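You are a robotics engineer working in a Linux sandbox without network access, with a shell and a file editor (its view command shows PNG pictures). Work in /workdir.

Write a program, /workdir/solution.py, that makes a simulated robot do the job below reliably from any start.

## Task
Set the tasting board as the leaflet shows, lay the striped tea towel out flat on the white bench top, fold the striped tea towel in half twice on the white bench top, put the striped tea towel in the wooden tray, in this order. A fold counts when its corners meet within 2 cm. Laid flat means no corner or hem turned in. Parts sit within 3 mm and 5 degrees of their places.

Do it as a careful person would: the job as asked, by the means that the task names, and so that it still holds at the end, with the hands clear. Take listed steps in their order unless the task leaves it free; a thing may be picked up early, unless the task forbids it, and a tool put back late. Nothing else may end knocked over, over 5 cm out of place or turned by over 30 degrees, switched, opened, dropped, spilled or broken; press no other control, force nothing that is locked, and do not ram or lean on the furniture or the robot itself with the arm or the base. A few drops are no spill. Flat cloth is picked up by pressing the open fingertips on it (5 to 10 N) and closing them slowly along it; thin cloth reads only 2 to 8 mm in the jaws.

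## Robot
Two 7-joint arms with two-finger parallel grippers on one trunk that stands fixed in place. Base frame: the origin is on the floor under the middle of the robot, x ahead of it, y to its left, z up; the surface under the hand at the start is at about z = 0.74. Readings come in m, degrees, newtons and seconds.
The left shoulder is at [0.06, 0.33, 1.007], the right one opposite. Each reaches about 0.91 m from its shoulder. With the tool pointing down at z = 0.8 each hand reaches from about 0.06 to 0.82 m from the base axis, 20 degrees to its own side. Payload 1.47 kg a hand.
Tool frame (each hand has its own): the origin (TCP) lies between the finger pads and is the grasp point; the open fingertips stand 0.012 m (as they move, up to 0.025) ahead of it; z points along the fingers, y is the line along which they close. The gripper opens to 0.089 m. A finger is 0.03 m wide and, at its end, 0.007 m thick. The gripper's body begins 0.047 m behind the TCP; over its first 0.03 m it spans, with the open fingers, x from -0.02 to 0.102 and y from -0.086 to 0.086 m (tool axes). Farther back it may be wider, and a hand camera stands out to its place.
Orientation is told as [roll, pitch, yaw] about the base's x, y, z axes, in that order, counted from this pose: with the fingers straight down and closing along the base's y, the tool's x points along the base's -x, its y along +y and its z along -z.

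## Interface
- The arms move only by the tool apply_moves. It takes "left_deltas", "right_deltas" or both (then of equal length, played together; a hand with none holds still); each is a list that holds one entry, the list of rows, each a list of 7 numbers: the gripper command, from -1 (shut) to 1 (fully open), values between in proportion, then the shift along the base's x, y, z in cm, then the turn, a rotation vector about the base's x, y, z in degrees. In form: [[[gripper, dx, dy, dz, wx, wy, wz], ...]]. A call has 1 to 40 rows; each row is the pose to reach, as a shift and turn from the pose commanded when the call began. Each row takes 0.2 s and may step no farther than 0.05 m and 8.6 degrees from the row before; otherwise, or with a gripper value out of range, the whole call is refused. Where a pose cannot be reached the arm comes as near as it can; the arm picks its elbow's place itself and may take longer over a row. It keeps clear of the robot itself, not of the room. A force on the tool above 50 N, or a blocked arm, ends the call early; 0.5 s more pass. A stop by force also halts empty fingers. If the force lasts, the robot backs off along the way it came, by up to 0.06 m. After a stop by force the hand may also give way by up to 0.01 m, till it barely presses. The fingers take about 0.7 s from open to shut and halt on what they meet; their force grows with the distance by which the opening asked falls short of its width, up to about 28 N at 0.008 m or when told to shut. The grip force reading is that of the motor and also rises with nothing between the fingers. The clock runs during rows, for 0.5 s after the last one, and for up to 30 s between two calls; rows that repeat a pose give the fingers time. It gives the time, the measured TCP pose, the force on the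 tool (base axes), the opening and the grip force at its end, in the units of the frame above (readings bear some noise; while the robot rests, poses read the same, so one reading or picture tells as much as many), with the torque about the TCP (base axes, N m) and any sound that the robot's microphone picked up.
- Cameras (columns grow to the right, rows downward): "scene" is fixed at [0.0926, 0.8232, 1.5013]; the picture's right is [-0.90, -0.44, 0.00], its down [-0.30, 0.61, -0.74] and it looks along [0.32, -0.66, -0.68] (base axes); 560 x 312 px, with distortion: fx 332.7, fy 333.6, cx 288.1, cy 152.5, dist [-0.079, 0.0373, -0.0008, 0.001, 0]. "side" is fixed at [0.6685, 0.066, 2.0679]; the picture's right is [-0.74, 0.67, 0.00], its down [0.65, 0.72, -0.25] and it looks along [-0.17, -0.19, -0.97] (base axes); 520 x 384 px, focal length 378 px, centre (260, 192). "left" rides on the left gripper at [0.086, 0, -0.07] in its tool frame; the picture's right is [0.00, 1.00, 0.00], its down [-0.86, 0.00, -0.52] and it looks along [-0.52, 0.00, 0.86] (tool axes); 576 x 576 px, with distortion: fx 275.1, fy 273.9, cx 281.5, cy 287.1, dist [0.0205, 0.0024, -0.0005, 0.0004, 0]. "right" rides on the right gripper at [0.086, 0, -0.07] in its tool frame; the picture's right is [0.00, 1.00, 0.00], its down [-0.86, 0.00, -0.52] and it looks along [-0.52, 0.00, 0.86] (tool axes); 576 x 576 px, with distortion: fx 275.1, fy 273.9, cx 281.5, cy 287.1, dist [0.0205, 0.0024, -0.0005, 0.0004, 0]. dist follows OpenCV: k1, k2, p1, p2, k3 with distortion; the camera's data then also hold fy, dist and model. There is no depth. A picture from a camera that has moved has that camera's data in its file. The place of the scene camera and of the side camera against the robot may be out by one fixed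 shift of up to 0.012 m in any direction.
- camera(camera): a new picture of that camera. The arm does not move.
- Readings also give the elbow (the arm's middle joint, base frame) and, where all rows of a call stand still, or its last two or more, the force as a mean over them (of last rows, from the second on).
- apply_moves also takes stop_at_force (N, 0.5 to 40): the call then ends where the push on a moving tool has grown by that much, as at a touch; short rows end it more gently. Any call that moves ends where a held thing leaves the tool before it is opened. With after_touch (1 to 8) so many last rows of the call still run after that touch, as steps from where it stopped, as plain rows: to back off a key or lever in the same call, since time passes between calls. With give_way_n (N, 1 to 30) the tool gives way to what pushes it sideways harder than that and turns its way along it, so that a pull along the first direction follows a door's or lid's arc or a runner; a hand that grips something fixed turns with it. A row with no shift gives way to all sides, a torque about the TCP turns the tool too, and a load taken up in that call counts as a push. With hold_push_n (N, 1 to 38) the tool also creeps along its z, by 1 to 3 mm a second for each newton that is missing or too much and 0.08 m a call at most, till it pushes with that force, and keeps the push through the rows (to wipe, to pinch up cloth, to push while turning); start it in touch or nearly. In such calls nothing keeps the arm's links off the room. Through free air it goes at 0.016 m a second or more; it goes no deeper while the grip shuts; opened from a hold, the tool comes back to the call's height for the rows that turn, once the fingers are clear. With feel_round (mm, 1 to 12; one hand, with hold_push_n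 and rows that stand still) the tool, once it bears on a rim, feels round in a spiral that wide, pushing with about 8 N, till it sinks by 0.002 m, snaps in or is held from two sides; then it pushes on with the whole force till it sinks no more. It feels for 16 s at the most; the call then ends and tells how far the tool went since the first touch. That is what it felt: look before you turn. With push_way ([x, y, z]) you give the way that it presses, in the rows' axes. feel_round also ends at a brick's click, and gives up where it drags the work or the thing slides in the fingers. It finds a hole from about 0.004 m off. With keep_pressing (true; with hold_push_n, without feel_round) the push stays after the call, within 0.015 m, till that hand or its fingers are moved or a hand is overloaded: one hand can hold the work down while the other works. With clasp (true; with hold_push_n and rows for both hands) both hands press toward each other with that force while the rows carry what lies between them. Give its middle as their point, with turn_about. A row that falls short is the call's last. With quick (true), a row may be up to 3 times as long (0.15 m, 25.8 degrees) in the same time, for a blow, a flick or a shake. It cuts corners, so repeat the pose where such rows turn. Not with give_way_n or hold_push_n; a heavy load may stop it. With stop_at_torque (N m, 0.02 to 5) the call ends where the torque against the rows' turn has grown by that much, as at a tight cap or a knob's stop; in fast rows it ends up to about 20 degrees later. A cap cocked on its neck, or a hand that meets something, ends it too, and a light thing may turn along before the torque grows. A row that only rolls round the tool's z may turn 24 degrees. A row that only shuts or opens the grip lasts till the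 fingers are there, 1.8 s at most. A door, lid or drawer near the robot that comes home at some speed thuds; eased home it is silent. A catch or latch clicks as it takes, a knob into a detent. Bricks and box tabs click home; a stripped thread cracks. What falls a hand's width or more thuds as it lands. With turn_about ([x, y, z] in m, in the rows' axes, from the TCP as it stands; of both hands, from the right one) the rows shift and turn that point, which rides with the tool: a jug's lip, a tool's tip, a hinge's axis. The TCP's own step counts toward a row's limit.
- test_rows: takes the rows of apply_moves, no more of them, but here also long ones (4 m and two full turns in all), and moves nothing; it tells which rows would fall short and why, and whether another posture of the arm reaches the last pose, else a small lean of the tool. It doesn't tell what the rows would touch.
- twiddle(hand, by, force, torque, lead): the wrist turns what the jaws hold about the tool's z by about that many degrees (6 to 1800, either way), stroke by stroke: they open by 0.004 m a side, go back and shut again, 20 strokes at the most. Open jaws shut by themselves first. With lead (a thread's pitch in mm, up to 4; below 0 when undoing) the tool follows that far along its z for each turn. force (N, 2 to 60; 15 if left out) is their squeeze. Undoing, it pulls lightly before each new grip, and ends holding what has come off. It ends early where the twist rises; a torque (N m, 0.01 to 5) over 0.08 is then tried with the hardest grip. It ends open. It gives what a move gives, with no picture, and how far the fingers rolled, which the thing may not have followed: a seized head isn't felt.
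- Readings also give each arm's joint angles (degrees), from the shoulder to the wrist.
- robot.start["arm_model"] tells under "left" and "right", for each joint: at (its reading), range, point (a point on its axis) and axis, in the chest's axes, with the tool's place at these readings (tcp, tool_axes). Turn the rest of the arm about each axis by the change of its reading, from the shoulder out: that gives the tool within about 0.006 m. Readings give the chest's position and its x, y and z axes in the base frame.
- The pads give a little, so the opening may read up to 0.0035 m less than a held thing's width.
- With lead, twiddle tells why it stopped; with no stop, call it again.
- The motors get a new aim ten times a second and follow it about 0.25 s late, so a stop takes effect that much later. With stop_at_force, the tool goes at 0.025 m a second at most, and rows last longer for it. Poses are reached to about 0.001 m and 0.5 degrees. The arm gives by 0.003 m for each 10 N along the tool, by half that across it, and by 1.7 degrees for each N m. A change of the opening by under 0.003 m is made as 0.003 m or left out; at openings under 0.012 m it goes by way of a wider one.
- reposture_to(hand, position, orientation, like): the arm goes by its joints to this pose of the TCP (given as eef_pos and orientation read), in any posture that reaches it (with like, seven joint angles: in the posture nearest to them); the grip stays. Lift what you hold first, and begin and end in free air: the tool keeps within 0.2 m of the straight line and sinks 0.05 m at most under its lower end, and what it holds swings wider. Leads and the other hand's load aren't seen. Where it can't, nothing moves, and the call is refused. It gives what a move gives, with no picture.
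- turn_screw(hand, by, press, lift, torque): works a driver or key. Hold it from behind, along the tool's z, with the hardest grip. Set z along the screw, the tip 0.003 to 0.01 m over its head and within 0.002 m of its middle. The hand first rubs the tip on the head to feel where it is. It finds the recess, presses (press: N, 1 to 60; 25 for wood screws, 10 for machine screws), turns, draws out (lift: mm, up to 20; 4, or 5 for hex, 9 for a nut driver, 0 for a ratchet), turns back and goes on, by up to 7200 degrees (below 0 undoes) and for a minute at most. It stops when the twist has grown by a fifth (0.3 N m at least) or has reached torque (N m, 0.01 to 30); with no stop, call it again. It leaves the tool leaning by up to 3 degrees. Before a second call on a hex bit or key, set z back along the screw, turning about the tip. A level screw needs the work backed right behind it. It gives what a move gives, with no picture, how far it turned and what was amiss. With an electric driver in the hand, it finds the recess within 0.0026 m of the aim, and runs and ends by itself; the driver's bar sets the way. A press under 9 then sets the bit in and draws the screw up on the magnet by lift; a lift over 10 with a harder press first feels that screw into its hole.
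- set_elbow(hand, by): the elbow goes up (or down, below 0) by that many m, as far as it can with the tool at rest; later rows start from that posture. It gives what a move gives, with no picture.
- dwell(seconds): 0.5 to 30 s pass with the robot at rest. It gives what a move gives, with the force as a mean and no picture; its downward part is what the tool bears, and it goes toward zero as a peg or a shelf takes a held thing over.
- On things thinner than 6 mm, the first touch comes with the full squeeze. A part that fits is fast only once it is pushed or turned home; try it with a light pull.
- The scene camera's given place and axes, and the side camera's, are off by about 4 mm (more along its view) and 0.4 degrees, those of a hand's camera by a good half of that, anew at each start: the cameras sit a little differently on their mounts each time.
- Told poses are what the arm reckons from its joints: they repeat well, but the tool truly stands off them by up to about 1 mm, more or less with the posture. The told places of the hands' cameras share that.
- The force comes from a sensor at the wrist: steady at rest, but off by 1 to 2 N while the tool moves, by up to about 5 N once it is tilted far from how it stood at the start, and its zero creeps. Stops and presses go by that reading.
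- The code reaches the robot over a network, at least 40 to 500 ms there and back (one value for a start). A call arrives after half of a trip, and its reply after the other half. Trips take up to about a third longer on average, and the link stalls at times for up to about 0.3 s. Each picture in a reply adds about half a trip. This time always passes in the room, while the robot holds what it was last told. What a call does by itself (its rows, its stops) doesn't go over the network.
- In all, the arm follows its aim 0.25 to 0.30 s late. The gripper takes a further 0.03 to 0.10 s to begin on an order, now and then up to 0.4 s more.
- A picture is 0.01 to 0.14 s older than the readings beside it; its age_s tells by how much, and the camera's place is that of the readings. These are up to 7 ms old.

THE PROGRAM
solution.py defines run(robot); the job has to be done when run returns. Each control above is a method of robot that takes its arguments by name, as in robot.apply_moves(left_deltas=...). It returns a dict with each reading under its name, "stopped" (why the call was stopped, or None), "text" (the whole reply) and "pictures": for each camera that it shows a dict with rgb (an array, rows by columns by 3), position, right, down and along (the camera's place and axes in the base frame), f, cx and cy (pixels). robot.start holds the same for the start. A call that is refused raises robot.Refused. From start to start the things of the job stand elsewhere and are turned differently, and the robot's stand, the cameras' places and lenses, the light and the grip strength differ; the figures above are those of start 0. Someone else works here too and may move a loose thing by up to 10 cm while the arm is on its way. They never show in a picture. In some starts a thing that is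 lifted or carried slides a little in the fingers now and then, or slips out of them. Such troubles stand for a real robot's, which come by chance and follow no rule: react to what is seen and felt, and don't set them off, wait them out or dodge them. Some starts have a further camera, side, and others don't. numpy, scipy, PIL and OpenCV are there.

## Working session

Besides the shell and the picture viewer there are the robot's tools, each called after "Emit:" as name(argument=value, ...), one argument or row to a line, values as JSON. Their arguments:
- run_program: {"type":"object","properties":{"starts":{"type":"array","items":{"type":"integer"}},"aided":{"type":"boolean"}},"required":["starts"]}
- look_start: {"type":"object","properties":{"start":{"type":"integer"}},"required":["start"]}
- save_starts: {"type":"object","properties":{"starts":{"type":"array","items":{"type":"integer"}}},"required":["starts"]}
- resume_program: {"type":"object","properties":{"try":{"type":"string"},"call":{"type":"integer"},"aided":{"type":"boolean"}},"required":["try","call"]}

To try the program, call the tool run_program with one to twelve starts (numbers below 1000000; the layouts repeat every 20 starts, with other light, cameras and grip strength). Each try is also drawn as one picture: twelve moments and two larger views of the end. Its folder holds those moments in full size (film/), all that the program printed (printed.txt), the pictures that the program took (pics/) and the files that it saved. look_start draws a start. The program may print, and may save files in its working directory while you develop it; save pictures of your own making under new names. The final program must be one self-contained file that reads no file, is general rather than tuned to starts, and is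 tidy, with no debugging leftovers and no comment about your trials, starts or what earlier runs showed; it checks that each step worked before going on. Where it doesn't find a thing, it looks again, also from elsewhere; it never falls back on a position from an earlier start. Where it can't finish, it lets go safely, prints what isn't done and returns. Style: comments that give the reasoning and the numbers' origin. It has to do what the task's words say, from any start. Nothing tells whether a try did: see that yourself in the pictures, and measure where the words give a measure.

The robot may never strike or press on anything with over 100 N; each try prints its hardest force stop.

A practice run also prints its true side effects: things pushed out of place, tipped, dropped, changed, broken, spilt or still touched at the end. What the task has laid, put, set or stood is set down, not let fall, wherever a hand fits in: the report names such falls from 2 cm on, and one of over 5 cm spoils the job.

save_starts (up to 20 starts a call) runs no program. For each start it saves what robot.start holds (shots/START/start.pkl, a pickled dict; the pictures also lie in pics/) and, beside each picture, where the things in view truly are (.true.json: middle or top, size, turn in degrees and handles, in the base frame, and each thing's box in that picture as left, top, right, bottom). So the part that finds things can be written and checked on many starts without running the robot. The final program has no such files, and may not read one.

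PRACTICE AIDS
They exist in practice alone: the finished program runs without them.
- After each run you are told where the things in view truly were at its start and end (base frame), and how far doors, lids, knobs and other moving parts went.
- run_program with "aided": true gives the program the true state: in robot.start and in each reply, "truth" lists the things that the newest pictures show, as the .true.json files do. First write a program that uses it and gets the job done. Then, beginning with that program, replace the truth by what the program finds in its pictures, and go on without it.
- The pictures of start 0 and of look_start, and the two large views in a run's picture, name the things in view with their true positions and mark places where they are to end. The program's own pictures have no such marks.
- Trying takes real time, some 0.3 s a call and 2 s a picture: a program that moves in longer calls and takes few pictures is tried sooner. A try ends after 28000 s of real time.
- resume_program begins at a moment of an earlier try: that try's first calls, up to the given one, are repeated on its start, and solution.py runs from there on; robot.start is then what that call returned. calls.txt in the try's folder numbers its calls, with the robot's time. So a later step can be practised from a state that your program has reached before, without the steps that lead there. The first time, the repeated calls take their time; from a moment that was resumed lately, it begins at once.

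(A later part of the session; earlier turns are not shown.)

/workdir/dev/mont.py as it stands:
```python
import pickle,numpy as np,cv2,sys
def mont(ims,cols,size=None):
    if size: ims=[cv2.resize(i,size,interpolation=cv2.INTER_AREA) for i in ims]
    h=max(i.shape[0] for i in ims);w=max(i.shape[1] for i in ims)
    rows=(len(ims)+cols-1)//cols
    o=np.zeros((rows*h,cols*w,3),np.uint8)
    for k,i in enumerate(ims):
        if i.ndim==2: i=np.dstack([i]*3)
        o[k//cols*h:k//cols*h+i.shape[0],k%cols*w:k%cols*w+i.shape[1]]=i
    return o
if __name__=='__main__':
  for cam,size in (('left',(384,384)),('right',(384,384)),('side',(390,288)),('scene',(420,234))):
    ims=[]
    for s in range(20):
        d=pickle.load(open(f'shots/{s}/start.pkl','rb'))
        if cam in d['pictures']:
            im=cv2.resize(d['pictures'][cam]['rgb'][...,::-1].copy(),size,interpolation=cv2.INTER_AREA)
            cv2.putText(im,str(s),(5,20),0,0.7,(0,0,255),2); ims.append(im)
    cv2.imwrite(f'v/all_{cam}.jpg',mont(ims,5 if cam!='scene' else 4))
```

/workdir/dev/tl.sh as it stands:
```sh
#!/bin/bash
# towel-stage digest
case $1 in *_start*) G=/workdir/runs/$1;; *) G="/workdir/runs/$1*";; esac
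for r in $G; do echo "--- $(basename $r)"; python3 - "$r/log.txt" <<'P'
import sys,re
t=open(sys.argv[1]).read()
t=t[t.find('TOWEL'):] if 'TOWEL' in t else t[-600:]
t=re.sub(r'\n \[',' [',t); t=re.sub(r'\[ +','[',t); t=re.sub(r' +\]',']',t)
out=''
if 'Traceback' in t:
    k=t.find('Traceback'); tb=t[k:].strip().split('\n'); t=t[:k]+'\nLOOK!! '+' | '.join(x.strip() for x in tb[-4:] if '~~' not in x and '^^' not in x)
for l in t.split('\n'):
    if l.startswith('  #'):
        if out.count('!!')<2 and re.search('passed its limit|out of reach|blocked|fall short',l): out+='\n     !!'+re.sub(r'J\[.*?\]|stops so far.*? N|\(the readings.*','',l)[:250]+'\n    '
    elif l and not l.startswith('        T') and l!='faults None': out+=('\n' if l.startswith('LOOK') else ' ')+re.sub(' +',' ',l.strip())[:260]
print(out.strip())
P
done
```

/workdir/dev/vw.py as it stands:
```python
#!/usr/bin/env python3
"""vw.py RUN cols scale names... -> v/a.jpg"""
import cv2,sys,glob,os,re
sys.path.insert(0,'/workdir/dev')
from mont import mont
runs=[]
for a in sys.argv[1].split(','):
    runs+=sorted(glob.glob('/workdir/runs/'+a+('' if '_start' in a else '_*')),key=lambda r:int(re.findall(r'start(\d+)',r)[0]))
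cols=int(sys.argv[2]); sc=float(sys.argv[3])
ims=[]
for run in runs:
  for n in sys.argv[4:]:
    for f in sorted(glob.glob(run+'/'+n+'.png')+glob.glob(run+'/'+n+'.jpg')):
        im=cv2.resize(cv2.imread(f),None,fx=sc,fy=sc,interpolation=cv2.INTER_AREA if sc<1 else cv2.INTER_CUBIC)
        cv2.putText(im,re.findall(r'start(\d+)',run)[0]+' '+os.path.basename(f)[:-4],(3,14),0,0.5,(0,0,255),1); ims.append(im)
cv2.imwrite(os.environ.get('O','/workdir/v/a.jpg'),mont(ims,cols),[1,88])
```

View /workdir/v/a.jpg

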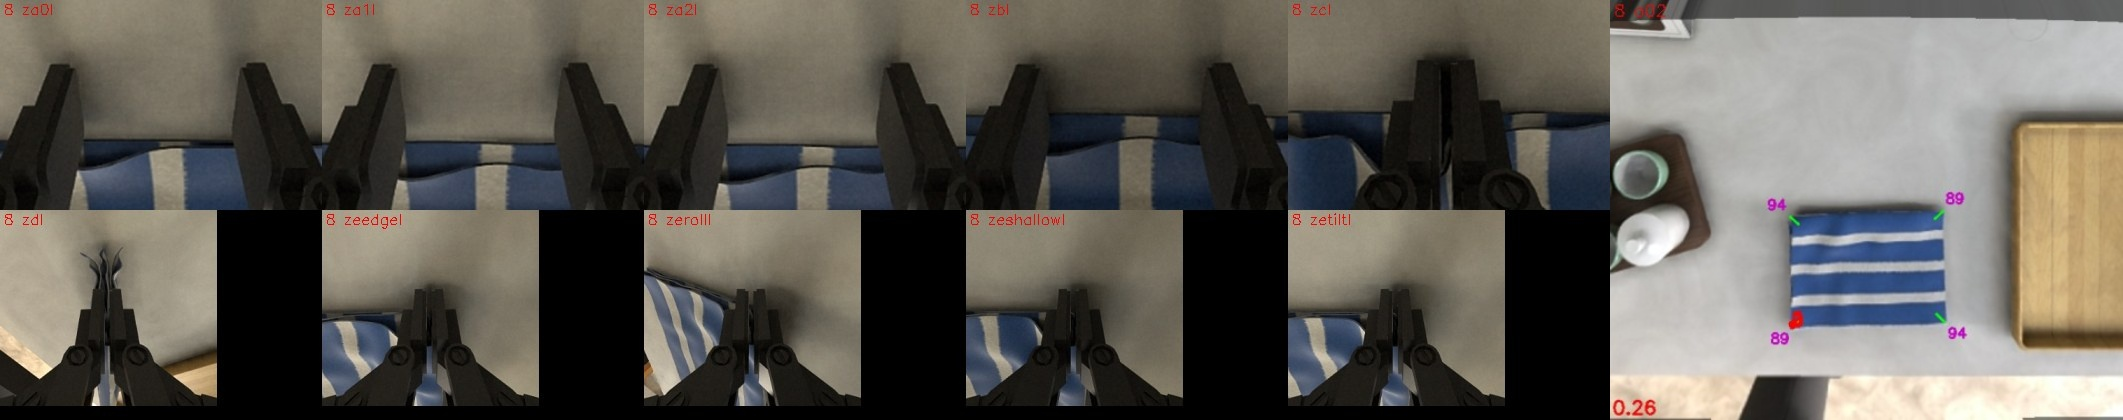

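```bash
cd /workdir && for r in runs/032_*; do if grep -q "RES tray" $r/log.txt; then echo $r; grep "^FLAT" $r/log.txt; sed -n '/RES f2/,$p' $r/log.txt | grep -v "^  #\|^LOOK" | cut -c1-130; fi; done; python3 dev/vw.py 032 6 0.8 zoverr zspiner zcarryr
```

```text
runs/032_start13
FLAT 466.3 up=0.05 gapl=0.058 lmode=press inside=0.035 roll=6 high=0.06 lean=25
RES f2 pairs 24 40 all 64 fit [142. 191.] box [147. 217.]
   corners [0.577 0.041 0.743] (-26,10,-2) (-3,-7,-2) (37,-2,-2) (-6,0,7)
pinched 0.0088
   corners [0.56  0.052 0.743] (-27,7,-2) (-2,-8,-2) (36,2,-2) (-9,-2,5)
   corners [ 0.633 -0.127  0.743] (-10,25,-2) (-6,-3,-2) (26,-28,-2) (-11,5,5)
   corners [ 0.632 -0.28   0.754] (-11,16,14) (-2,6,-8) (28,-21,-8) (-15,0,2)
RES tray pairs 20 40 all 58 fit [157. 209.] box [166. 230.]
   corners [ 0.632 -0.28   0.754] (-11,16,14) (-2,6,-8) (28,-21,-8) (-15,0,2)
runs/032_start14
FLAT 479.9 up=0.05 gapl=0.07 lmode=press inside=0.035 roll=0 high=0.08 lean=0
RES f2 pairs 123 124 all 127 fit [171. 214.] box [201. 238.]
   corners [ 0.492 -0.097  0.742] (-83,-4,0) (15,-80,-1) (35,42,-1) (31,42,3)
pinched 0.0025
   corners [ 0.488 -0.092  0.742] (-82,-4,0) (15,-81,-1) (36,42,-1) (31,42,3)
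   corners [ 0.533 -0.199  0.742] (-92,87,-1) (-34,-30,-2) (70,-22,-2) (55,-35,3)
   corners [ 0.543 -0.35   0.744] (-72,78,-3) (-47,-8,-3) (69,-28,2) (51,-44,6)
RES tray pairs 175 118 all 176 fit [191. 235.] box [214. 292.]
   corners [ 0.544 -0.35   0.744] (-73,79,-3) (-47,-7,-3) (68,-27,2) (51,-44,6)
runs/032_start18
FLAT 487.8 up=0.03 gapl=0.07 lmode=press inside=0.05 roll=6 high=0.06 lean=25
RES f2 pairs 45 6 all 45 fit [147. 195.] box [152. 203.]
   corners [0.431 0.004 0.742] (19,-5,-1) (0,-4,2) (5,-1,0) (-23,10,-1)
pinched 0.0036
   corners [0.385 0.022 0.743] (18,0,-2) (4,-14,3) (4,3,0) (-26,11,-2)
   corners [ 0.48  -0.169  0.743] (10,-14,-2) (-9,-12,3) (4,-3,1) (-3,28,-2)
   corners [ 0.48  -0.325  0.755] (8,0,-9) (-8,-13,-4) (4,-1,-5) (-4,14,19)
RES tray pairs 33 16 all 35 fit [164. 196.] box [167. 206.]
   corners [ 0.48  -0.325  0.756] (8,0,-10) (-8,-13,-4) (4,-1,-6) (-4,14,18)
runs/032_start3
FLAT 497.7 up=0.05 gapl=0.07 lmode=shut inside=0.05 roll=6 high=0.08 lean=25
RES f2 pairs 74 69 all 80 fit [169. 192.] box [177. 213.]
   corners [ 0.437 -0.122  0.741] (6,-50,0) (-50,4,0) (15,26,0) (28,21,0)
pinched 0.0084
   corners [ 0.433 -0.12   0.741] (5,-52,0) (-48,5,0) (15,25,0) (29,22,0)
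   corners [ 0.498 -0.304  0.741] (-33,-13,0) (-8,55,0) (20,-16,0) (22,-24,0)
   corners [ 0.491 -0.43   0.751] (-54,23,-10) (1,20,15) (26,-24,-1) (25,-20,-5)
RES tray pairs 90 56 all 94 fit [182. 190.] box [194. 198.]
   corners [ 0.491 -0.43   0.75 ] (-54,23,-9) (2,22,17) (27,-25,-3) (26,-20,-4)
runs/032_start8
FLAT 437.9 up=0.03 gapl=0.058 lmode=shut inside=0.035 roll=0 high=0.08 lean=0
RES f2 pairs 6 16 all 30 fit [158. 195.] box [161. 200.]
   corners [ 0.502 -0.039  0.746] (8,-5,8) (0,3,-5) (-15,9,-5) (7,-6,2)
pinched 0.0049
   corners [ 0.48  -0.032  0.746] (9,-4,8) (-1,3,-5) (-15,8,-5) (8,-5,1)
   corners [ 0.583 -0.225  0.746] (1,-8,7) (3,1,-5) (-1,16,-5) (-1,-10,2)
   corners [ 0.579 -0.374  0.761] (2,-11,2) (1,10,-4) (-4,11,7) (0,-10,-5)
RES tray pairs 8 12 all 24 fit [161. 195.] box [164. 202.]
   corners [ 0.579 -0.374  0.761] (2,-11,3) (1,10,-4) (-4,11,7) (0,-9,-5)
runs/032_start9
FLAT 397.7 up=0.05 gapl=0.07 lmode=press inside=0.035 roll=6 high=0.08 lean=25
RES f2 pairs 18 18 all 25 fit [133. 191.] box [139. 201.]
   corners [ 0.569 -0.051  0.744] (-11,4,-3) (-4,0,-2) (14,-1,-3) (2,-4,6)
pinched 0.0036
   corners [ 0.546 -0.042  0.744] (-11,4,-3) (-4,1,-2) (14,1,-3) (1,-6,6)
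   corners [ 0.632 -0.251  0.743] (-1,10,-2) (0,6,-2) (7,-12,-2) (-5,-4,5)
   corners [ 0.631 -0.38   0.75 ] (-2,6,0) (-1,4,-1) (5,2,-3) (-4,-11,6)
RES tray pairs 18 7 all 18 fit [145. 194.] box [150. 203.]
   corners [ 0.631 -0.38   0.75 ] (-2,6,0) (-1,4,-1) (5,1,-3) (-4,-11,6)
```

View /workdir/v/a.jpg

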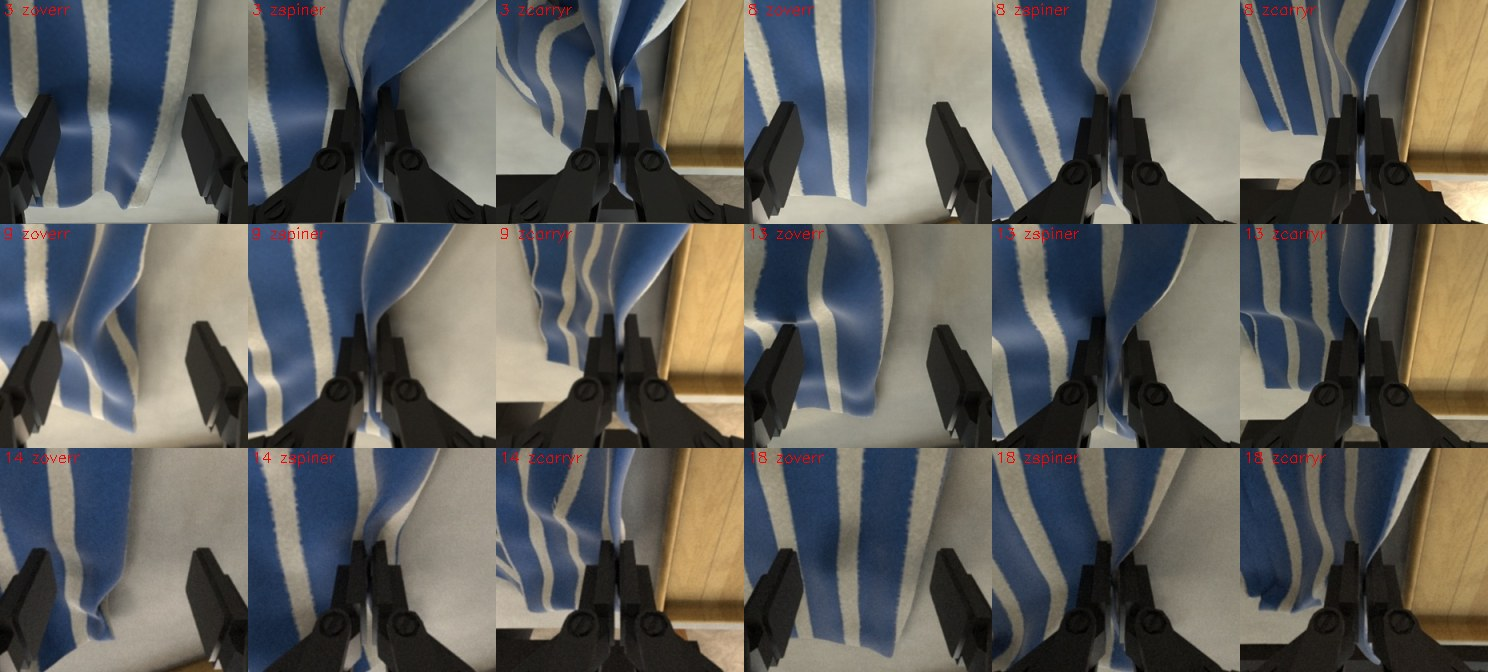

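```bash
cd /workdir && cat dev/ts.sh; ls -d runs/032_*; for s in 4 5 17; do dev/tl.sh 032_start$s | cut -c1-250; done
```

```text
#!/bin/bash
# very short digest
for r in $(ls -d /workdir/runs/$1_* | sed 's/.*start//' | sort -n); do /workdir/dev/tl.sh $1_start$r | sed -e 's/ top [0-9.]* / /; s/ area [0-9.]*//; s/call [0-9]* //; s/pinched/p/g; s/ d\[.*\] z\[[^]]*\]//; s/LOOK //; s/open //; s/ yaw [-0-9]*//g; s/NOT WHOLE/NW/; s/take //; s/trail/tr/g; s/ is / /; s/p 0.00/p/g; s/span 0./S/; s/ 125 0//; s/faults/F/; s/TOWEL origin.*//; s/^--- [0-9]*_start/#/' | cut -c1-${2:-90} | paste -sd'|' | cut -c1-${3:-900}; done
runs/032_start0
runs/032_start1
runs/032_start10
runs/032_start13
runs/032_start14
runs/032_start17
runs/032_start18
runs/032_start3
runs/032_start4
runs/032_start5
runs/032_start8
runs/032_start9
--- 032_start4
TOWEL call 99 origin [0.216 -0.4585]
LOOK first=out turn=1
LOOK 1 call 108 open 0.24 top 0.803 d[73 144 164 121 213 132] z[1 1 1 1] area 0.02462 take l 92 yaw 267 is c3@3 pinched 0.0032 trail l
LOOK 2 call 117 open 0.51 top 0.818 d[224 174 256 198 74 419] z[1 1 1 51] area 0.05793 take r 93 yaw 158 is c1@4 pinched 0.0029 span 0.4341 l180c r0c
LOOK 3 call 130 open 0.5 top 0.789 d[259 243 337 355 131 441] z[2 1 1 24] area 0.05725
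LOOK 4 call 139 open 0.53 top 0.77 d[263 238 343 347 132 431] z[2 1 1 1] area 0.06015 take l 93 yaw 122 is c0@5 pinched 0.0023 trail l
LOOK 5 call 148 open 0.35 top 0.822 d[224 167 145 202 366 22] z[44 9 2 1] area 0.04138 NOT WHOLE take r 93 yaw 195 is c2@2 pinched 0.0029 span 0.4519 l180c r0c
LOOK 6 call 161 open 0.47 top 0.794 d[243 215 322 338 440 128] z[17 5 6 5] area 0.05348 take r 92 yaw 138 is c1@2 pinched 0.0016 SLIPPED 0.0023 0 EXC the cloth slipped from the fingers
LOOK 7 call 178 open 0.14 top 0.818 d[81 130 130 48 101 44] z[2 1 1 1] area 0.01674 take l 45 yaw -13 is c3@16 pinched 0.0104 trail l
LOOK 8 call 187 open 0.19 top 0.852 d[168 98 63 187 201 42] z[30 22 3 11] area 0.02189 NOT WHOLE take r 35 yaw 111 is c2@6 pinched 0.0088 span 0.3422 l0u r0u trail r
LOOK 9 call 202 open 0.28 top 0.831 d[212 167 148 187 353 52] z[7 1 69 1] area 0.03011 take l 71 yaw 138 is c0@12 pinched 0.0029 span 0.3827 r0u l0u trail l
LOOK 10 call 217 open 0.34 top 0.828 d[213 157 235 264 421 97] z[88 1 1 1] area 0.03555 take r 55 yaw 114 is c2@10 pinched 0.0032 span 0.4704 l0u r0u
LOOK 11 call 230 open 0.51 top 0.8 d[266 200 308 355 474 118] z[60 1 6 1] area 0.05908 take r 92 yaw 134 is c1@2 pinched 0.0007 pinched 0.0079 span 0.2539 l0u r0c
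LOOK 12 call 248 open 0.43 top 0.783 d[274 197 295 319 465 98] z[6 1 6 1] area 0.04628 take r 38 yaw 178 is c1@3 pinched 0.0032 trail r
LOOK 13 call 255 open 0.29 top 0.825 d[189 167 238 113 56 81] z[2 62 1 17] area 0.03228 take l 44 yaw 137 is c2@62 pinched 0.0032 span 0.2427 r0u l0u trail l
LOOK 14 call 270 open 0.3 top 0.817 d[82 188 297 191 375 120] z[4 7 74 15] area 0.02954 take r 88 yaw 70 is c0@7 pinched 0.0029 span 0.3932 l0u r0c
LOOK 15 call 283 open 0.33 top 0.786 d[173 201 301 285 439 117] z[21 7 1 28] area 0.03491
LOOK 16 call 292 open 0.36 top 0.781 d[173 199 304 288 444 120] z[21 7 1 27] area 0.03687
LOOK!! v=W.spread_out(); log('FLAT',A.reply['clock'],*[f'{k}={PAR[k]}' for k in ('up','gapl','lmode','inside','roll','high','lean')]) | File "solution.py", line 1370, in spread_out | raise Failed("the towel does not lie flat") | <run_path>.Failed: th
--- 032_start5
TOWEL call 139 origin [0.3628 -0.3072]
LOOK first=out turn=1
LOOK 1 call 148 open 0.2 top 0.827 d[71 152 179 89 211 28] z[1 1 1 55] area 0.02229 take l 84 yaw 73 is c2@27 pinched 0.0033 trail l
LOOK 2 call 157 open 0.31 top 0.821 d[80 215 312 133 343 99] z[5 1 52 2] area 0.03222 NOT WHOLE take r 55 yaw 112 is c0@52 pinched 0.0048 span 0.3586 l0c r0u trail l
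LOOK 3 call 172 open 0.35 top 0.82 d[48 195 342 149 338 147] z[1 1 50 1] area 0.03589 NOT WHOLE take r 89 yaw 213 is c0@87 pinched 0.0044 span 0.3562 l0c r180c trail r
LOOK 4 call 187 open 0.32 top 0.835 d[29 34 297 311 305 300] z[8 5 1 1] area 0.03682 take l 81 yaw 139 is c2@12 pinched 0.0033 span 0.359 r180c l0c trail l
LOOK 5 call 202 open 0.41 top 0.819 d[91 173 330 224 363 166] z[1 1 33 1] area 0.04556 NOT WHOLE take r 57 yaw 107 is c0@86 pinched 0.0033 span 0.3993 l0c r0u
LOOK 6 call 215 open 0.53 top 0.79 d[109 184 375 345 447 246] z[8 1 10 1] area 0.05937
LOOK 7 call 223 open 0.55 top 0.781 d[109 185 378 347 452 247] z[8 1 1 1] area 0.06023 take l 78 yaw 276 is c2@46 pinched 0.0037 trail l
LOOK 8 call 232 open 0.27 top 0.817 d[48 151 357 205 352 206] z[3 9 51 14] area 0.02657 NOT WHOLE take r 77 yaw 156 is c0@1 pinched 0.0037 span 0.3142 l180c r0c trail l
LOOK 9 call 247 open 0.27 top 0.821 d[39 126 346 237 360 220] z[3 3 50 8] area 0.02495 NOT WHOLE take r 53 yaw 122 is c0@7 pinched 0.0041 span 0.3819 l180c r0u trail r
LOOK 10 call 262 open 0.31 top 0.819 d[12 114 345 237 351 231] z[79 43 15 12] area 0.03301 take l 32 yaw 130 is c2@31 pinched 0.0037 span 0.3975 r0u l0u
LOOK 11 call 275 open 0.31 top 0.793 d[28 64 368 330 392 305] z[44 38 1 5] area 0.03523
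LOOK 12 call 283 open 0.33 top 0.784 d[28 63 366 328 391 303] z[44 38 1 8] area 0.03576 take l 78 yaw 252 is c2@91 pinched 0.0044 trail l
LOOK 13 call 292 open 0.27 top 0.825 d[28 76 350 268 345 274] z[34 1 22 22] area 0.025 NOT WHOLE take r 70 yaw 115 is c1@4 pinched 0.0037 span 0.3708 l180c r0u trail l
LOOK 14 call 307 open 0.3 top 0.824 d[102 62 299 288 349 238] z[8 1 27 13] area 0.02912 NOT WHOLE take r 62 yaw 134 is c0@13 pinched 0.0041 span 0.4087 l180c r0u
LOOK 15 call 320 open 0.32 top 0.796 d[136 138 325 296 413 191] z[8 3 8 11] area 0.03419
LOOK 16 call 328 open 0.33 top 0.782 d[136 133 322 296 414 191] z[7 3 3 11] area 0.03525
LOOK!! v=W.spread_out(); log('FLAT',A.reply['clock'],*[f'{k}={PAR[k]}' for k in ('up','gapl','lmode','inside','roll','high','lean')]) | File "solution.py", line 1370, in spread_out | raise Failed("the towel does not lie flat") | <run_path>.Failed: th
--- 032_start17
TOWEL call 83 origin [0.3122 -0.306]
LOOK first=away turn=1
LOOK 1 call 92 open 0.25 top 0.794 d[82 132 163 77 202 91] z[1 1 13 14] area 0.02533 take l 76 yaw 53 is c2@41 pinched 0.0063 trail l
LOOK 2 call 101 open 0.29 top 0.823 d[105 82 255 279 358 178] z[3 2 22 1] area 0.02803 take r 84 yaw 66 is c0@18 pinched 0.0089 span 0.3687 l0c r0c trail l
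LOOK 3 call 116 open 0.29 top 0.823 d[133 84 249 295 367 170] z[1 1 24 1] area 0.02946 take r 68 yaw 131 is c0@7 pinched 0.0033 span 0.4107 l0c r0u
LOOK 4 call 129 open 0.49 top 0.796 d[240 79 305 306 383 237] z[37 1 9 1] area 0.05491
LOOK 5 call 137 open 0.54 top 0.777 d[240 87 306 307 393 236] z[37 1 8 1] area 0.05756 take l 95 yaw 113 is c1@3 pinched 0.0026 trail l
LOOK 6 call 146 open 0.5 top 0.817 d[120 201 225 316 115 423] z[1 50 3 3] area 0.05306 take r 92 yaw 189 is c3@1 pinched 0.0026 span 0.4321 l180c r0c
LOOK 7 call 159 open 0.44 top 0.789 d[237 192 356 296 142 425] z[1 24 2 14] area 0.04755
LOOK 8 call 168 open 0.46 top 0.788 d[265 192 375 294 141 426] z[1 1 3 16] area 0.05004 take l 92 yaw 116 is c2@2 pinched 0.004 trail l
LOOK 9 call 177 open 0.37 top 0.818 d[56 190 338 185 367 170] z[1 5 53 1] area 0.03766 take r 70 yaw 119 is c0@41 pinched 0.0043 span 0.4439 l180c r0u
LOOK 10 call 190 open 0.51 top 0.79 d[187 228 365 305 405 172] z[26 1 23 1] area 0.05457
LOOK 11 call 199 open 0.52 top 0.78 d[187 244 374 305 403 172] z[26 1 1 1] area 0.05478 take l 90 yaw 115 is c1@1 pinched 0.0026 trail l
LOOK 12 call 209 open 0.4 top 0.816 d[136 158 251 284 132 409] z[1 50 10 8] area 0.04369 take r 91 yaw 183 is c3@1 pinched 0.0026 span 0.4409 l180c r0c
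LOOK 13 call 222 open 0.46 top 0.79 d[222 185 345 293 144 423] z[17 23 9 21] area 0.05217
LOOK 14 call 231 open 0.49 top 0.786 d[259 182 373 292 142 437] z[16 1 9 24] area 0.05453 take l 90 yaw 121 is c2@3 pinched 0.0026 trail l
LOOK 15 call 240 open 0.35 top 0.816 d[132 192 264 230 396 118] z[1 2 52 1] area 0.03546 take r 48 yaw 121 is c0@52 pinched 0.005 span 0.4221 l180c r0u
LOOK 16 call 253 open 0.46 top 0.802 d[159 224 361 339 445 196] z[12 7 24 1] area 0.05221
LOOK 17 call 262 open 0.55 top 0.788 d[149 218 350 333 429 198] z[6 7 1 1] area 0.06073 take l 72 yaw 103 is c2@18 pinched 0.0043 trail l
LOOK 18 call 271 open 0.33 top 0.818 d[163 154 296 231 377 148] z[1 9 61 1] area 0.0362 take r 85 yaw 165 is c0@1 pinched 0.0036 span 0.448 l0u r0c
LOOK 19 call 284 open 0.48 top 0.793 d[195 203 348 296 422 157] z[10 1 35 1] area 0.05502
LOOK 20 call 292 open 0.52 top 0.779 d[194 219 367 295 441 157] z[11 1 4 1] area 0.05619
LOOK!! v=W.spread_out(); log('FLAT',A.reply['clock'],*[f'{k}={PAR[k]}' for k in ('up','gapl','lmode','inside','roll','high','lean')]) | File "solution.py", line 1370, in spread_out | raise Failed("the towel does not lie flat") | <run_path>.Failed: th
```

```bash
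cd /workdir && for s in 0 1 10; do dev/tl.sh 032_start$s | cut -c1-200 | sed 's/ area [0-9.]*//; s/call [0-9]* //; s/pinched/p/g; s/ top [0-9.]*//'; done; python3 dev/vw.py 032_start17,032_start5 9 0.4 'o0*' 'o1[0-8]'
```

```text
--- 032_start0
TOWEL origin [0.2148 -0.4049]
LOOK first=away turn=1
LOOK 1 open 0.22 d[70 64 126 111 170 84] z[1 1 1 4] take l 39 yaw 157 is c0@46 p 0.0049 trail l
LOOK 2 open 0.23 d[37 62 191 151 211 129] z[43 1 1 1] NOT WHOLE take r 39 yaw 130 is c2@19 p 0.0112 span 0.2957 l0u r0u trail r
LOOK 3 open 0.31 d[47 88 232 350 278 304] z[12 1 1 35] take l 53 yaw 142 is c0@12 p 0.0084 span 0.3743 r0u l0u trail l
LOOK 4 open 0.35 d[238 110 189 329 426 108] z[80 28 12 1] take r 87 yaw 61 is c2@3 p 0.0028 span 0.4687 l0u r0c
LOOK 5 open 0.51 d[237 233 290 357 450 122] z[52 1 6 16]
LOOK 6 open 0.53 d[250 233 290 371 465 122] z[12 1 6 16] take l 67 yaw 3 is c1@31 p 0.0024 trail l
LOOK 7 open 0.27 d[202 125 288 91 160 165] z[25 58 1 1] take r 93 yaw 75 is c2@39 p 0.0035 span 0.3278 l0u r0c trail r
LOOK 8 open 0.34 d[154 177 269 219 382 163] z[26 10 24 20] take l 30 yaw 124 is c0@5 p 0.0032 span 0.4026 r0c l0u
LOOK 9 open 0.41 d[199 187 272 238 423 103] z[57 4 19 19]
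LOOK 10 open 0.41 d[187 187 272 235 422 103] z[12 4 19 19] take l 70 yaw 14 is c1@31 p 0.0032 trail l
LOOK 11 open 0.39 d[97 153 235 292 139 387] z[1 57 1 1] take r 79 yaw 59 is c3@16 p 0.0028 span 0.4266 l0u r0c
LOOK 12 open 0.51 d[182 259 354 299 174 399] z[1 26 1 6]
LOOK 13 open 0.54 d[185 259 357 299 174 397] z[1 1 1 6] take l 92 yaw 127 is c2@2 p 0.0032 trail l
LOOK 14 open 0.45 d[191 178 251 264 442 79] z[1 3 50 1] take r 89 yaw 173 is c0@3 p 0.0032 span 0.4576 l180c r0c
LOOK 15 open 0.46 d[216 240 328 314 457 112] z[15 12 22 1]
LOOK 16 open 0.47 d[216 248 338 314 466 112] z[15 12 1 1] take l 67 yaw 112 is c2@12 p 0.0028 trail l
LOOK 17 open 0.43 d[224 167 219 281 436 106] z[10 2 64 1] take r 81 yaw 170 is c0@1 p 0.0028 span 0.4732 l0u r0c
LOOK 18 open 0.45 d[201 222 333 301 452 124] z[13 12 37 1]
LOOK 19 open 0.48 d[201 218 328 301 445 124] z[13 12 1 1]
LOOK!! v=W.spread_out(); log('FLAT',A.reply['clock'],*[f'{k}={PAR[k]}' for k in ('up','gapl','lmode','inside','roll','high','lean')]) | File "solution.py", line 1370, in spread_out | raise Failed("the
--- 032_start1
TOWEL origin [0.2194 -0.406]
LOOK first=away turn=1
LOOK 1 open 0.24 d[94 113 135 97 208 64] z[1 1 1 12] take l 89 yaw 67 is c2@45 p 0.0112 trail l
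LOOK 2 open 0.34 d[85 95 300 284 374 215] z[1 3 1 3] take r 83 yaw 37 is c0@39 p 0.0031 span 0.3829 l0c r0c trail l
LOOK 3 open 0.3 d[149 66 239 329 386 180] z[7 1 5 1] take r 80 yaw 56 is c0@6 p 0.0028 span 0.4006 l0c r0c
LOOK 4 open 0.6 d[220 130 347 310 437 228] z[9 1 1 1]
LOOK 5 open 0.63 d[220 137 351 310 445 228] z[8 1 1 1] take l 82 yaw 279 is c2@62 p 0.0036 trail l
LOOK 6 open 0.34 d[71 169 281 201 351 141] z[1 5 33 4] NOT WHOLE take r 77 yaw 60 is c0@67 p 0.0081 span 0.3773 l180c r0c trail l
LOOK 7 open 0.36 d[69 133 301 240 369 174] z[1 1 34 1] NOT WHOLE take r 72 yaw 116 is c0@52 p 0.0045 span 0.4044 l180c r0u
LOOK 8 open 0.46 d[143 131 353 314 431 223] z[6 1 5 1]
LOOK 9 open 0.49 d[143 128 351 314 437 223] z[6 1 9 1] take l 61 yaw 61 is c2@3 p 0.0031 trail l
LOOK 10 open 0.36 d[144 108 263 296 402 155] z[1 10 82 3] take r 54 yaw 121 is c0@2 p 0.0036 span 0.4525 l0u r0u
LOOK 11 open 0.44 d[154 208 313 305 420 155] z[39 1 52 3]
LOOK 12 open 0.53 d[150 247 343 300 436 155] z[42 1 1 3] take l 75 yaw -19 is c1@29 p 0.0025 trail l
LOOK 13 open 0.39 d[139 90 294 197 156 330] z[1 50 13 1] take r 86 yaw 152 is c3@37 p 0.0053 span 0.3866 l0u r0c trail r
LOOK 14 open 0.36 d[162 201 155 196 8 351] z[12 1 1 58] take l 75 yaw 255 is c1@5 p 0.0031 span 0.3627 r0c l180c trail l
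LOOK 15 open 0.42 d[140 194 246 284 114 424] z[1 50 1 23] take r 80 yaw 146 is c3@3 p 0.0028 span 0.4095 l180c r0c
LOOK 16 open 0.49 d[229 222 348 344 160 431] z[16 22 1 18]
LOOK 17 open 0.52 d[238 220 350 344 160 427] z[16 1 1 6]
LOOK!! v=W.spread_out(); log('FLAT',A.reply['clock'],*[f'{k}={PAR[k]}' for k in ('up','gapl','lmode','inside','roll','high','lean')]) | File "solution.py", line 1370, in spread_out | raise Failed("the
--- 032_start10
TOWEL origin [0.2187 -0.3599]
LOOK first=away turn=0
LOOK 1 open 0.21 d[87 55 164 164 205 145] z[1 1 1 1] take l 61 yaw 124 is c0@23 p 0.0031 trail l
LOOK 2 open 0.35 d[171 228 235 178 400 72] z[63 1 4 1] NOT WHOLE take r 61 yaw 121 is c2@12 p 0.0048 span 0.4576 l0u r0u
LOOK 3 open 0.5 d[234 259 365 308 435 123] z[36 1 21 1] take r 92 yaw 137 is c1@2 p 0.0031 span 0.2709 l0u r0c
LOOK 4 open 0.61 d[274 115 334 284 399 258] z[2 3 8 2] take r 91 yaw 86 is c1@29 p 0.0036 trail r
LOOK 5 open 0.38 d[149 186 261 270 116 381] z[1 21 6 8] NOT WHOLE take l 89 yaw 184 is c3@6 p 0.0029 span 0.4184 r0c l0c
LOOK 6 open 0.52 d[226 227 282 350 127 418] z[1 6 1 25]
LOOK 7 open 0.52 d[226 225 282 348 127 419] z[1 6 1 4] take l 66 yaw -10 is c0@2 p 0.0031 trail l
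LOOK 8 open 0.36 d[190 57 176 347 359 157] z[64 1 1 1] take r 78 yaw 203 is c3@5 p 0.0036 span 0.309 l0u r0c trail r
LOOK 9 open 0.37 d[63 215 80 232 18 295] z[11 7 33 49] take l 38 yaw 133 is c1@44 p 0.0048 span 0.3966 r0c l0u
LOOK 10 open 0.44 d[190 217 358 315 188 394] z[11 1 10 15]
LOOK 11 open 0.47 d[178 217 349 315 188 393] z[10 1 10 16] take l 84 yaw 103 is c2@2 p 0.0031 trail l
LOOK 12 open 0.32 d[141 171 278 252 419 113] z[1 1 52 1] NOT WHOLE take r 53 yaw 117 is c0@8 p 0.0108 span 0.4564 l180c r0u
LOOK 13 open 0.46 d[214 231 357 341 474 153] z[29 13 23 15]
LOOK 14 open 0.53 d[230 234 358 354 468 156] z[30 13 1 16] take l 38 yaw 142 is c2@28 p 0.0019 trail l
LOOK 15 open 0.31 d[49 189 323 167 343 165] z[4 33 51 12] take r 69 yaw 135 is c0@72 p 0.0084 span 0.4143 l0u r0u
LOOK 16 open 0.23 d[78 237 342 208 419 132] z[6 11 23 15]
LOOK 17 open 0.25 d[78 236 349 208 426 132] z[6 11 1 14]
LOOK!! v=W.spread_out(); log('FLAT',A.reply['clock'],*[f'{k}={PAR[k]}' for k in ('up','gapl','lmode','inside','roll','high','lean')]) | File "solution.py", line 1370, in spread_out | raise Failed("the
```

View /workdir/v/a.jpg

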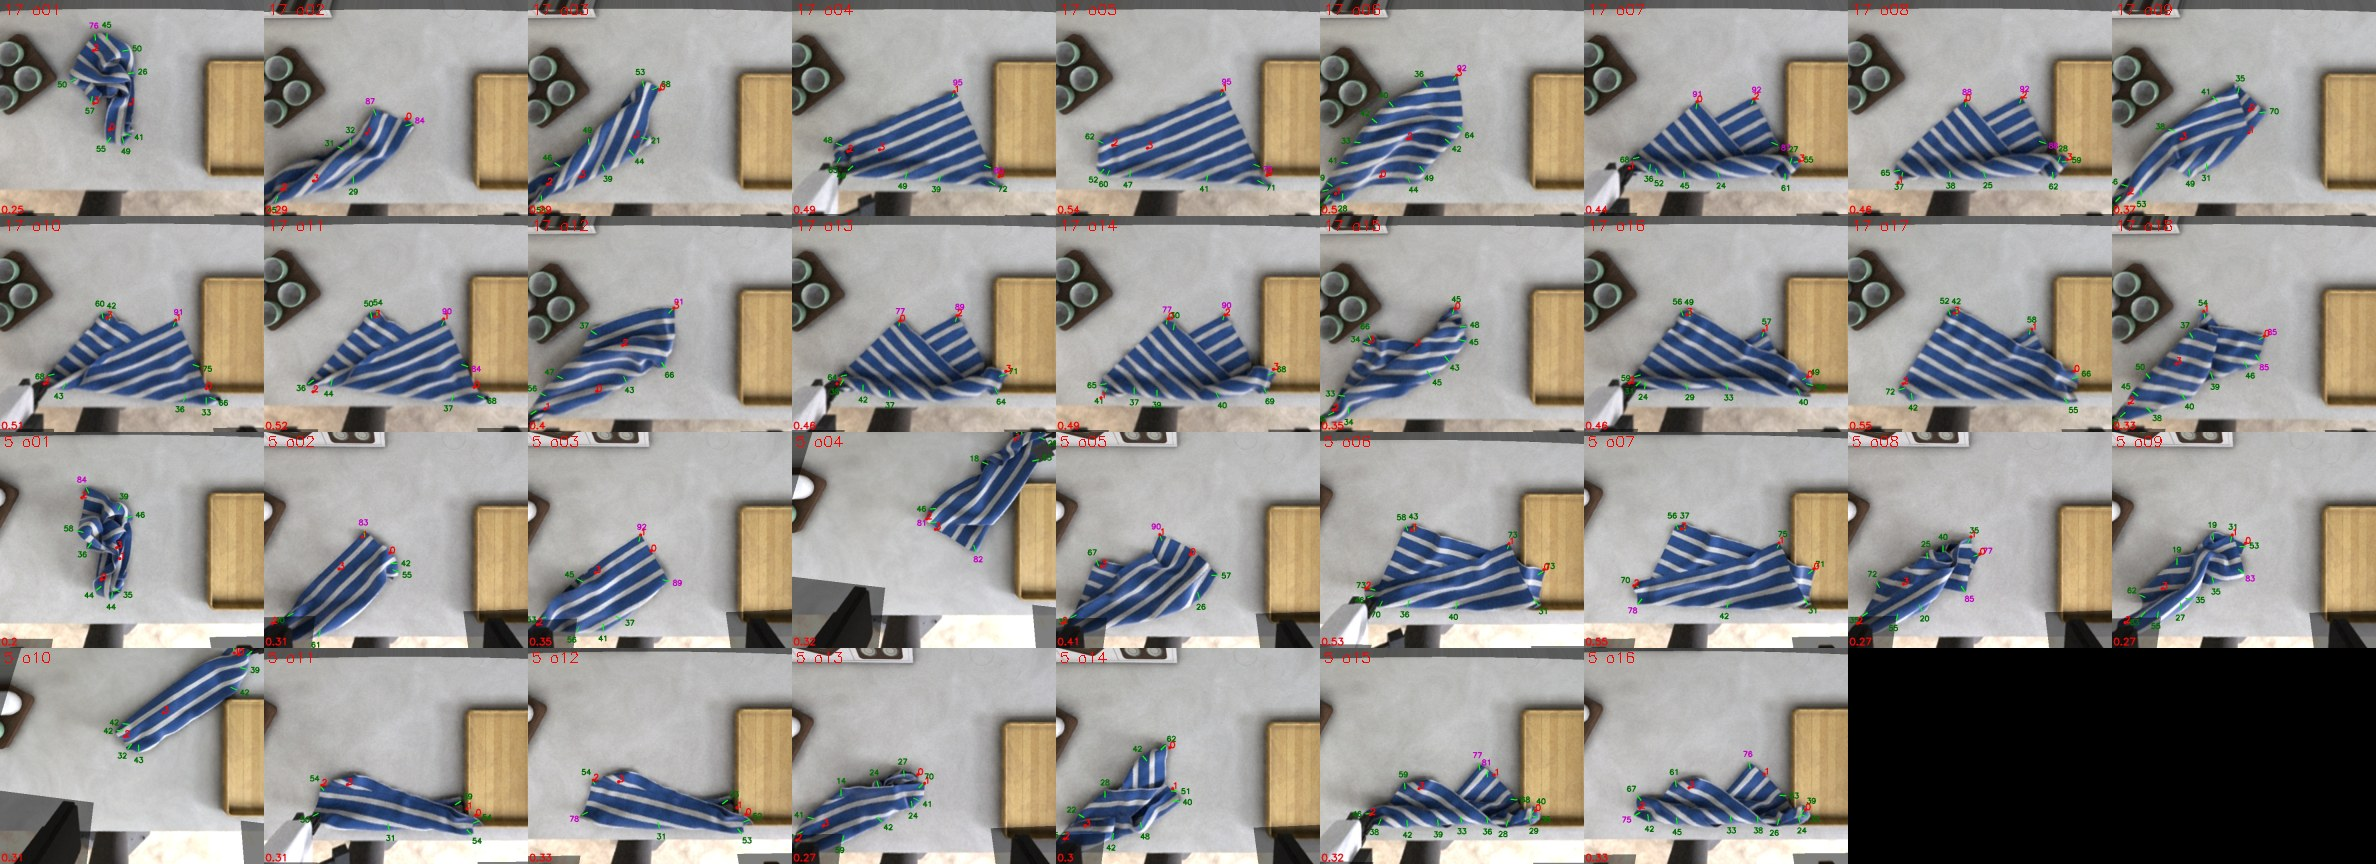

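```bash
cd /workdir && for s in 3 8 9 13 14 18; do dev/tl.sh 032_start$s | sed '/FLAT/q' | cut -c1-230 | sed 's/ area [0-9.]*//; s/call [0-9]* //; s/pinched/p/g; s/ top [0-9.]*//; s/z\[[^]]*\]//; s/yaw [-0-9]* //; s/NOT WHOLE//; s/LOOK //' | grep -v "^TOWEL"; done; grep -h "stop_at_force': 2.5" runs/032_start{3,8,9}/log.txt | sed 's/J\[[^]]*\]//g; s/\[[-0-9., ]*\] \[[-0-9., ]*\] F/F/g' | cut -c1-260
```

```text
--- 032_start3
first=away turn=1
1 open 0.23 d[76 124 167 93 202 106]  take l 72 is c3@30 p 0.0072 trail l
2 open 0.39 d[66 17 299 283 267 314]  take r 55 is c1@9 p 0.0041 SLIPPED 0.0067 0 EXC the cloth slipped from the fingers
3 open 0.21 d[105 69 154 159 127 137]  take l 60 is c1@4 p 0.0032 trail l
4 open 0.39 d[190 203 241 213 62 387]  take r 86 is c3@3 p 0.0029 span 0.4718 l0u r0c
5 open 0.5 d[242 173 350 269 130 411] 
6 open 0.51 d[262 173 369 269 130 424]  take l 92 is c2@3 p 0.0029 trail l
7 open 0.31 d[151 247 293 205 434 121]  take r 45 is c0@39 p 0.0043 span 0.4661 l180c r0u
8 open 0.51 d[160 262 363 347 481 187]  take r 93 is c3@3 p 0.0041 span 0.2484 l90c r0c
9 open 0.95 d[271 275 389 389 476 475]  faults [0.0088 0.0061 0.004 0.0154 0.0164] HEM is c1@4 c0@7 p 0.0023 0.0032
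10 open 0.85 d[289 292 352 327 443 450]  slide 0.08981 2
11 open 1.0 d[292 291 393 394 494 485]  faults [0.0027 0.0011 0.0022 0.0074 0.0068] FLAT 497.7 up=0.05 gapl=0.07 lmode=shut inside=0.05 roll=6 high=0.08 lean=25 view True [0.2858 0.38
--- 032_start8
first=out turn=1
1 open 0.21 d[88 111 171 111 205 127]  take l 48 is c0@36 p 0.0075 trail l
2 open 0.4 d[19 157 308 172 324 157]   take r 62 is c2@9 p 0.0128 span 0.3985 l0u r0u
3 open 0.44 d[105 201 332 307 354 229] 
4 open 0.47 d[100 201 333 305 357 229]  take l 95 is c3@2 p 0.0032 trail l
5 open 0.43 d[157 113 306 267 156 419]  take r 84 is c1@1 p 0.0029 span 0.4461 l180c r0c
6 open 0.46 d[176 230 275 334 131 394]  take r 91 is c2@2 p 0.0032 span 0.2365 l90c r0c
7 open 0.81 d[293 280 328 315 438 422]  slide 0.1097 2
8 open 1.0 d[292 293 396 397 490 495]  faults [0.0024 0.0007 0.0034 0.0057 0.0046] FLAT 437.9 up=0.03 gapl=0.058 lmode=shut inside=0.035 roll=0 high=0.08 lean=0 view True [0.288 0.392]
--- 032_start9
first=out turn=0
1 open 0.22 d[80 125 144 107 183 134]  take r 75 is c2@17 p 0.004 trail r
2 open 0.36 d[171 168 217 236 385 103]  take l 91 is c0@6 p 0.0028 span 0.4058 r0c l0c
3 open 0.39 d[229 220 298 208 427 143]  take r 92 is c1@1 p 0.0032 span 0.2262 l0c r0c
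4 open 0.74 d[209 291 330 303 407 395]  slide 0.1239 2
5 open 0.93 d[257 294 396 384 495 459]  faults [0.0239 0.0124 0.0184 0.017 0.0196] HEM is c0@11 c1@11 p 0.0032 0.0028
6 open 0.85 d[276 292 327 341 453 422]  slide 0.09616 2
7 open 1.0 d[287 292 394 394 495 483]  faults [0.0064 0.0038 0.0046 0.0101 0.0088] FLAT 397.7 up=0.05 gapl=0.07 lmode=press inside=0.035 roll=6 high=0.08 lean=25 view True [0.2831 0.38
--- 032_start13
first=out turn=1
1 open 0.26 d[84 126 167 144 217 152]  take l 97 is c3@3 p 0.0031 trail l
2 open 0.45 d[156 185 273 359 174 437]   take r 83 is c1@4 p 0.0048 span 0.4323 l180c r0c
3 open 0.44 d[174 236 285 345 138 416] 
4 open 0.5 d[172 269 282 368 137 420]  take l 94 is c0@8 p 0.0031 trail l
5 open 0.38 d[208 175 244 281 435 149]   take r 78 is c2@2 p 0.0037 span 0.4326 l180c r0c
6 open 0.43 d[243 133 330 363 451 201]  take r 91 is c1@3 p 0.0031 span 0.2357 l90c r0c
7 open 0.79 d[283 294 321 310 428 427]  slide 0.1143 2
8 open 1.0 d[292 297 397 395 499 487]  faults [0.0036 0.0029 0.0052 0.0075 0.005] FLAT 466.3 up=0.05 gapl=0.058 lmode=press inside=0.035 roll=6 high=0.06 lean=25 view True [0.2864 0.38
--- 032_start14
first=out turn=1
1 open 0.23 d[77 116 202 168 244 165]  take l 84 is c3@3 p 0.0028 trail l
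2 open 0.36 d[81 211 157 290 80 363]  take r 49 is c1@43 p 0.0087 span 0.4134 l180c r0u
3 open 0.5 d[230 233 313 349 134 426] 
4 open 0.52 d[228 235 311 348 132 425]  take l 93 is c0@3 p 0.0028 trail l
5 open 0.4 d[215 108 216 298 405 113]  take r 91 is c2@94 p 0.0028 span 0.3801 l180c r0c trail l
6 open 0.41 d[209 178 243 245 416 73]  take r 80 is c2@1 p 0.0028 span 0.4561 l180c r0c
7 open 0.48 d[248 217 322 352 447 134]  take r 90 is c1@2 p 0.0028 span 0.2224 l90c r0c
8 open 0.82 d[280 293 342 318 436 438]  slide 0.1036 2
9 open 0.99 d[292 292 397 393 499 483]  faults [0.0035 0.005 0.0037 0.006 0.0025] FLAT 479.9 up=0.05 gapl=0.07 lmode=press inside=0.035 roll=0 high=0.08 lean=0 view True [0.2885 0.3933]
--- 032_start18
first=away turn=0
1 open 0.28 d[88 129 159 165 213 172]  take l 61 is c2@47 p 0.0032 trail l
2 open 0.28 d[140 88 286 320 407 201]  take r 45 is c0@5 p 0.0108 span 0.455 l0u r0u
3 open 0.5 d[268 149 334 340 431 186] 
4 open 0.53 d[269 151 334 340 424 186]  take l 91 is c1@2 p 0.0032 trail l
5 open 0.53 d[150 171 270 301 140 440]  take r 87 is c3@2 p 0.0029 span 0.431 l180c r0c
6 open 0.49 d[239 246 350 333 133 434]  take r 94 is c0@1 p 0.0029 span 0.221 l180c r0c
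7 open 0.92 d[276 294 362 383 467 471]  faults [0.0008 0.0167 0.0199 0.0087 0.0198] HEM is c2@3 c3@9 p 0.0029 0.0029
8 open 0.84 d[286 292 331 333 436 445]  slide 0.09355 2
9 open 1.0 d[287 295 396 396 488 495]  faults [0.0009 0.0061 0.0047 0.0046 0.0044] FLAT 487.8 up=0.03 gapl=0.07 lmode=press inside=0.05 roll=6 high=0.06 lean=25 view True [0.2895 0.391
  #131 283.8s/493 apply {'stop_at_force': 2.5} l n25 F[-0.7, -2.5, -0.4] g0.0017/26.0  r n25 F[-0.4, 2.6, 0.4] g0.0029/4.3  stopped in row 24 (right hand): the force on the tool changed by as much as was asked; the commanded pose now lies on the row's line, as
  #161 369.3s/741 apply {'stop_at_force': 2.5} l n16 F[-0.3, -2.3, 0.1] g0.002/26.1  r n16 F[0.1, 1.9, -0.1] g0.0041/4.5  stopped in row 14 (left hand): the force on the tool changed by as much as was asked; the commanded pose now lies on the row's line, as fa
  #174 404.9s/855 apply {'stop_at_force': 2.5} l n40 F[-0.2, -2.3, 0.1] g0.002/26.3  r n40 F[0.0, 2.7, 0.2] g0.0023/25.9  stopped in row 6 (left hand): the force on the tool changed by as much as was asked; the commanded pose now lies on the row's line, as far
  #105 246.3s/368 apply {'stop_at_force': 2.5} l n33 F[-0.5, -1.9, -0.8] g0.0061/5.5  r n33 F[-0.2, 1.7, -0.1] g0.0032/20.7  stopped in row 19 (right hand): the force on the tool changed by as much as was asked; the commanded pose now lies on the row's line, a
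  #136 347.0s/628 apply {'stop_at_force': 2.5} l n20 F[-0.5, -2.2, -1.2] g0.0029/5.9  r n20 F[-0.3, 2.3, -0.2] g0.0029/5.8  stopped in row 14 (right hand): the force on the tool changed by as much as was asked; the commanded pose now lies on the row's line, as
  #149 387.4s/785 apply {'stop_at_force': 2.5} l n40 F[-0.8, -1.9, -1.0] g0.0029/7.0  r n40 F[-0.4, 1.9, -0.4] g0.0029/5.0  stopped in row 9 (left hand): the force on the tool changed by as much as was asked; the commanded pose now lies on the row's line, as f
  #128 239.0s/338 apply {'stop_at_force': 2.5} l n28 F[-0.1, -1.8, -0.1] g0.0028/11.7  r n28 F[0.2, 1.9, -0.1] g0.004/4.1  stopped in row 15 (left hand): the force on the tool changed by as much as was asked; the commanded pose now lies on the row's line, as f
  #141 275.1s/436 apply {'stop_at_force': 2.5} l n40 F[0.1, -1.1, 0.2] g0.0028/12.0  r n40 F[0.2, 1.5, 0.0] g0.0028/5.4  stopped in row 8 (right hand): the force on the tool changed by as much as was asked; the commanded pose now lies on the row's line, as far
```

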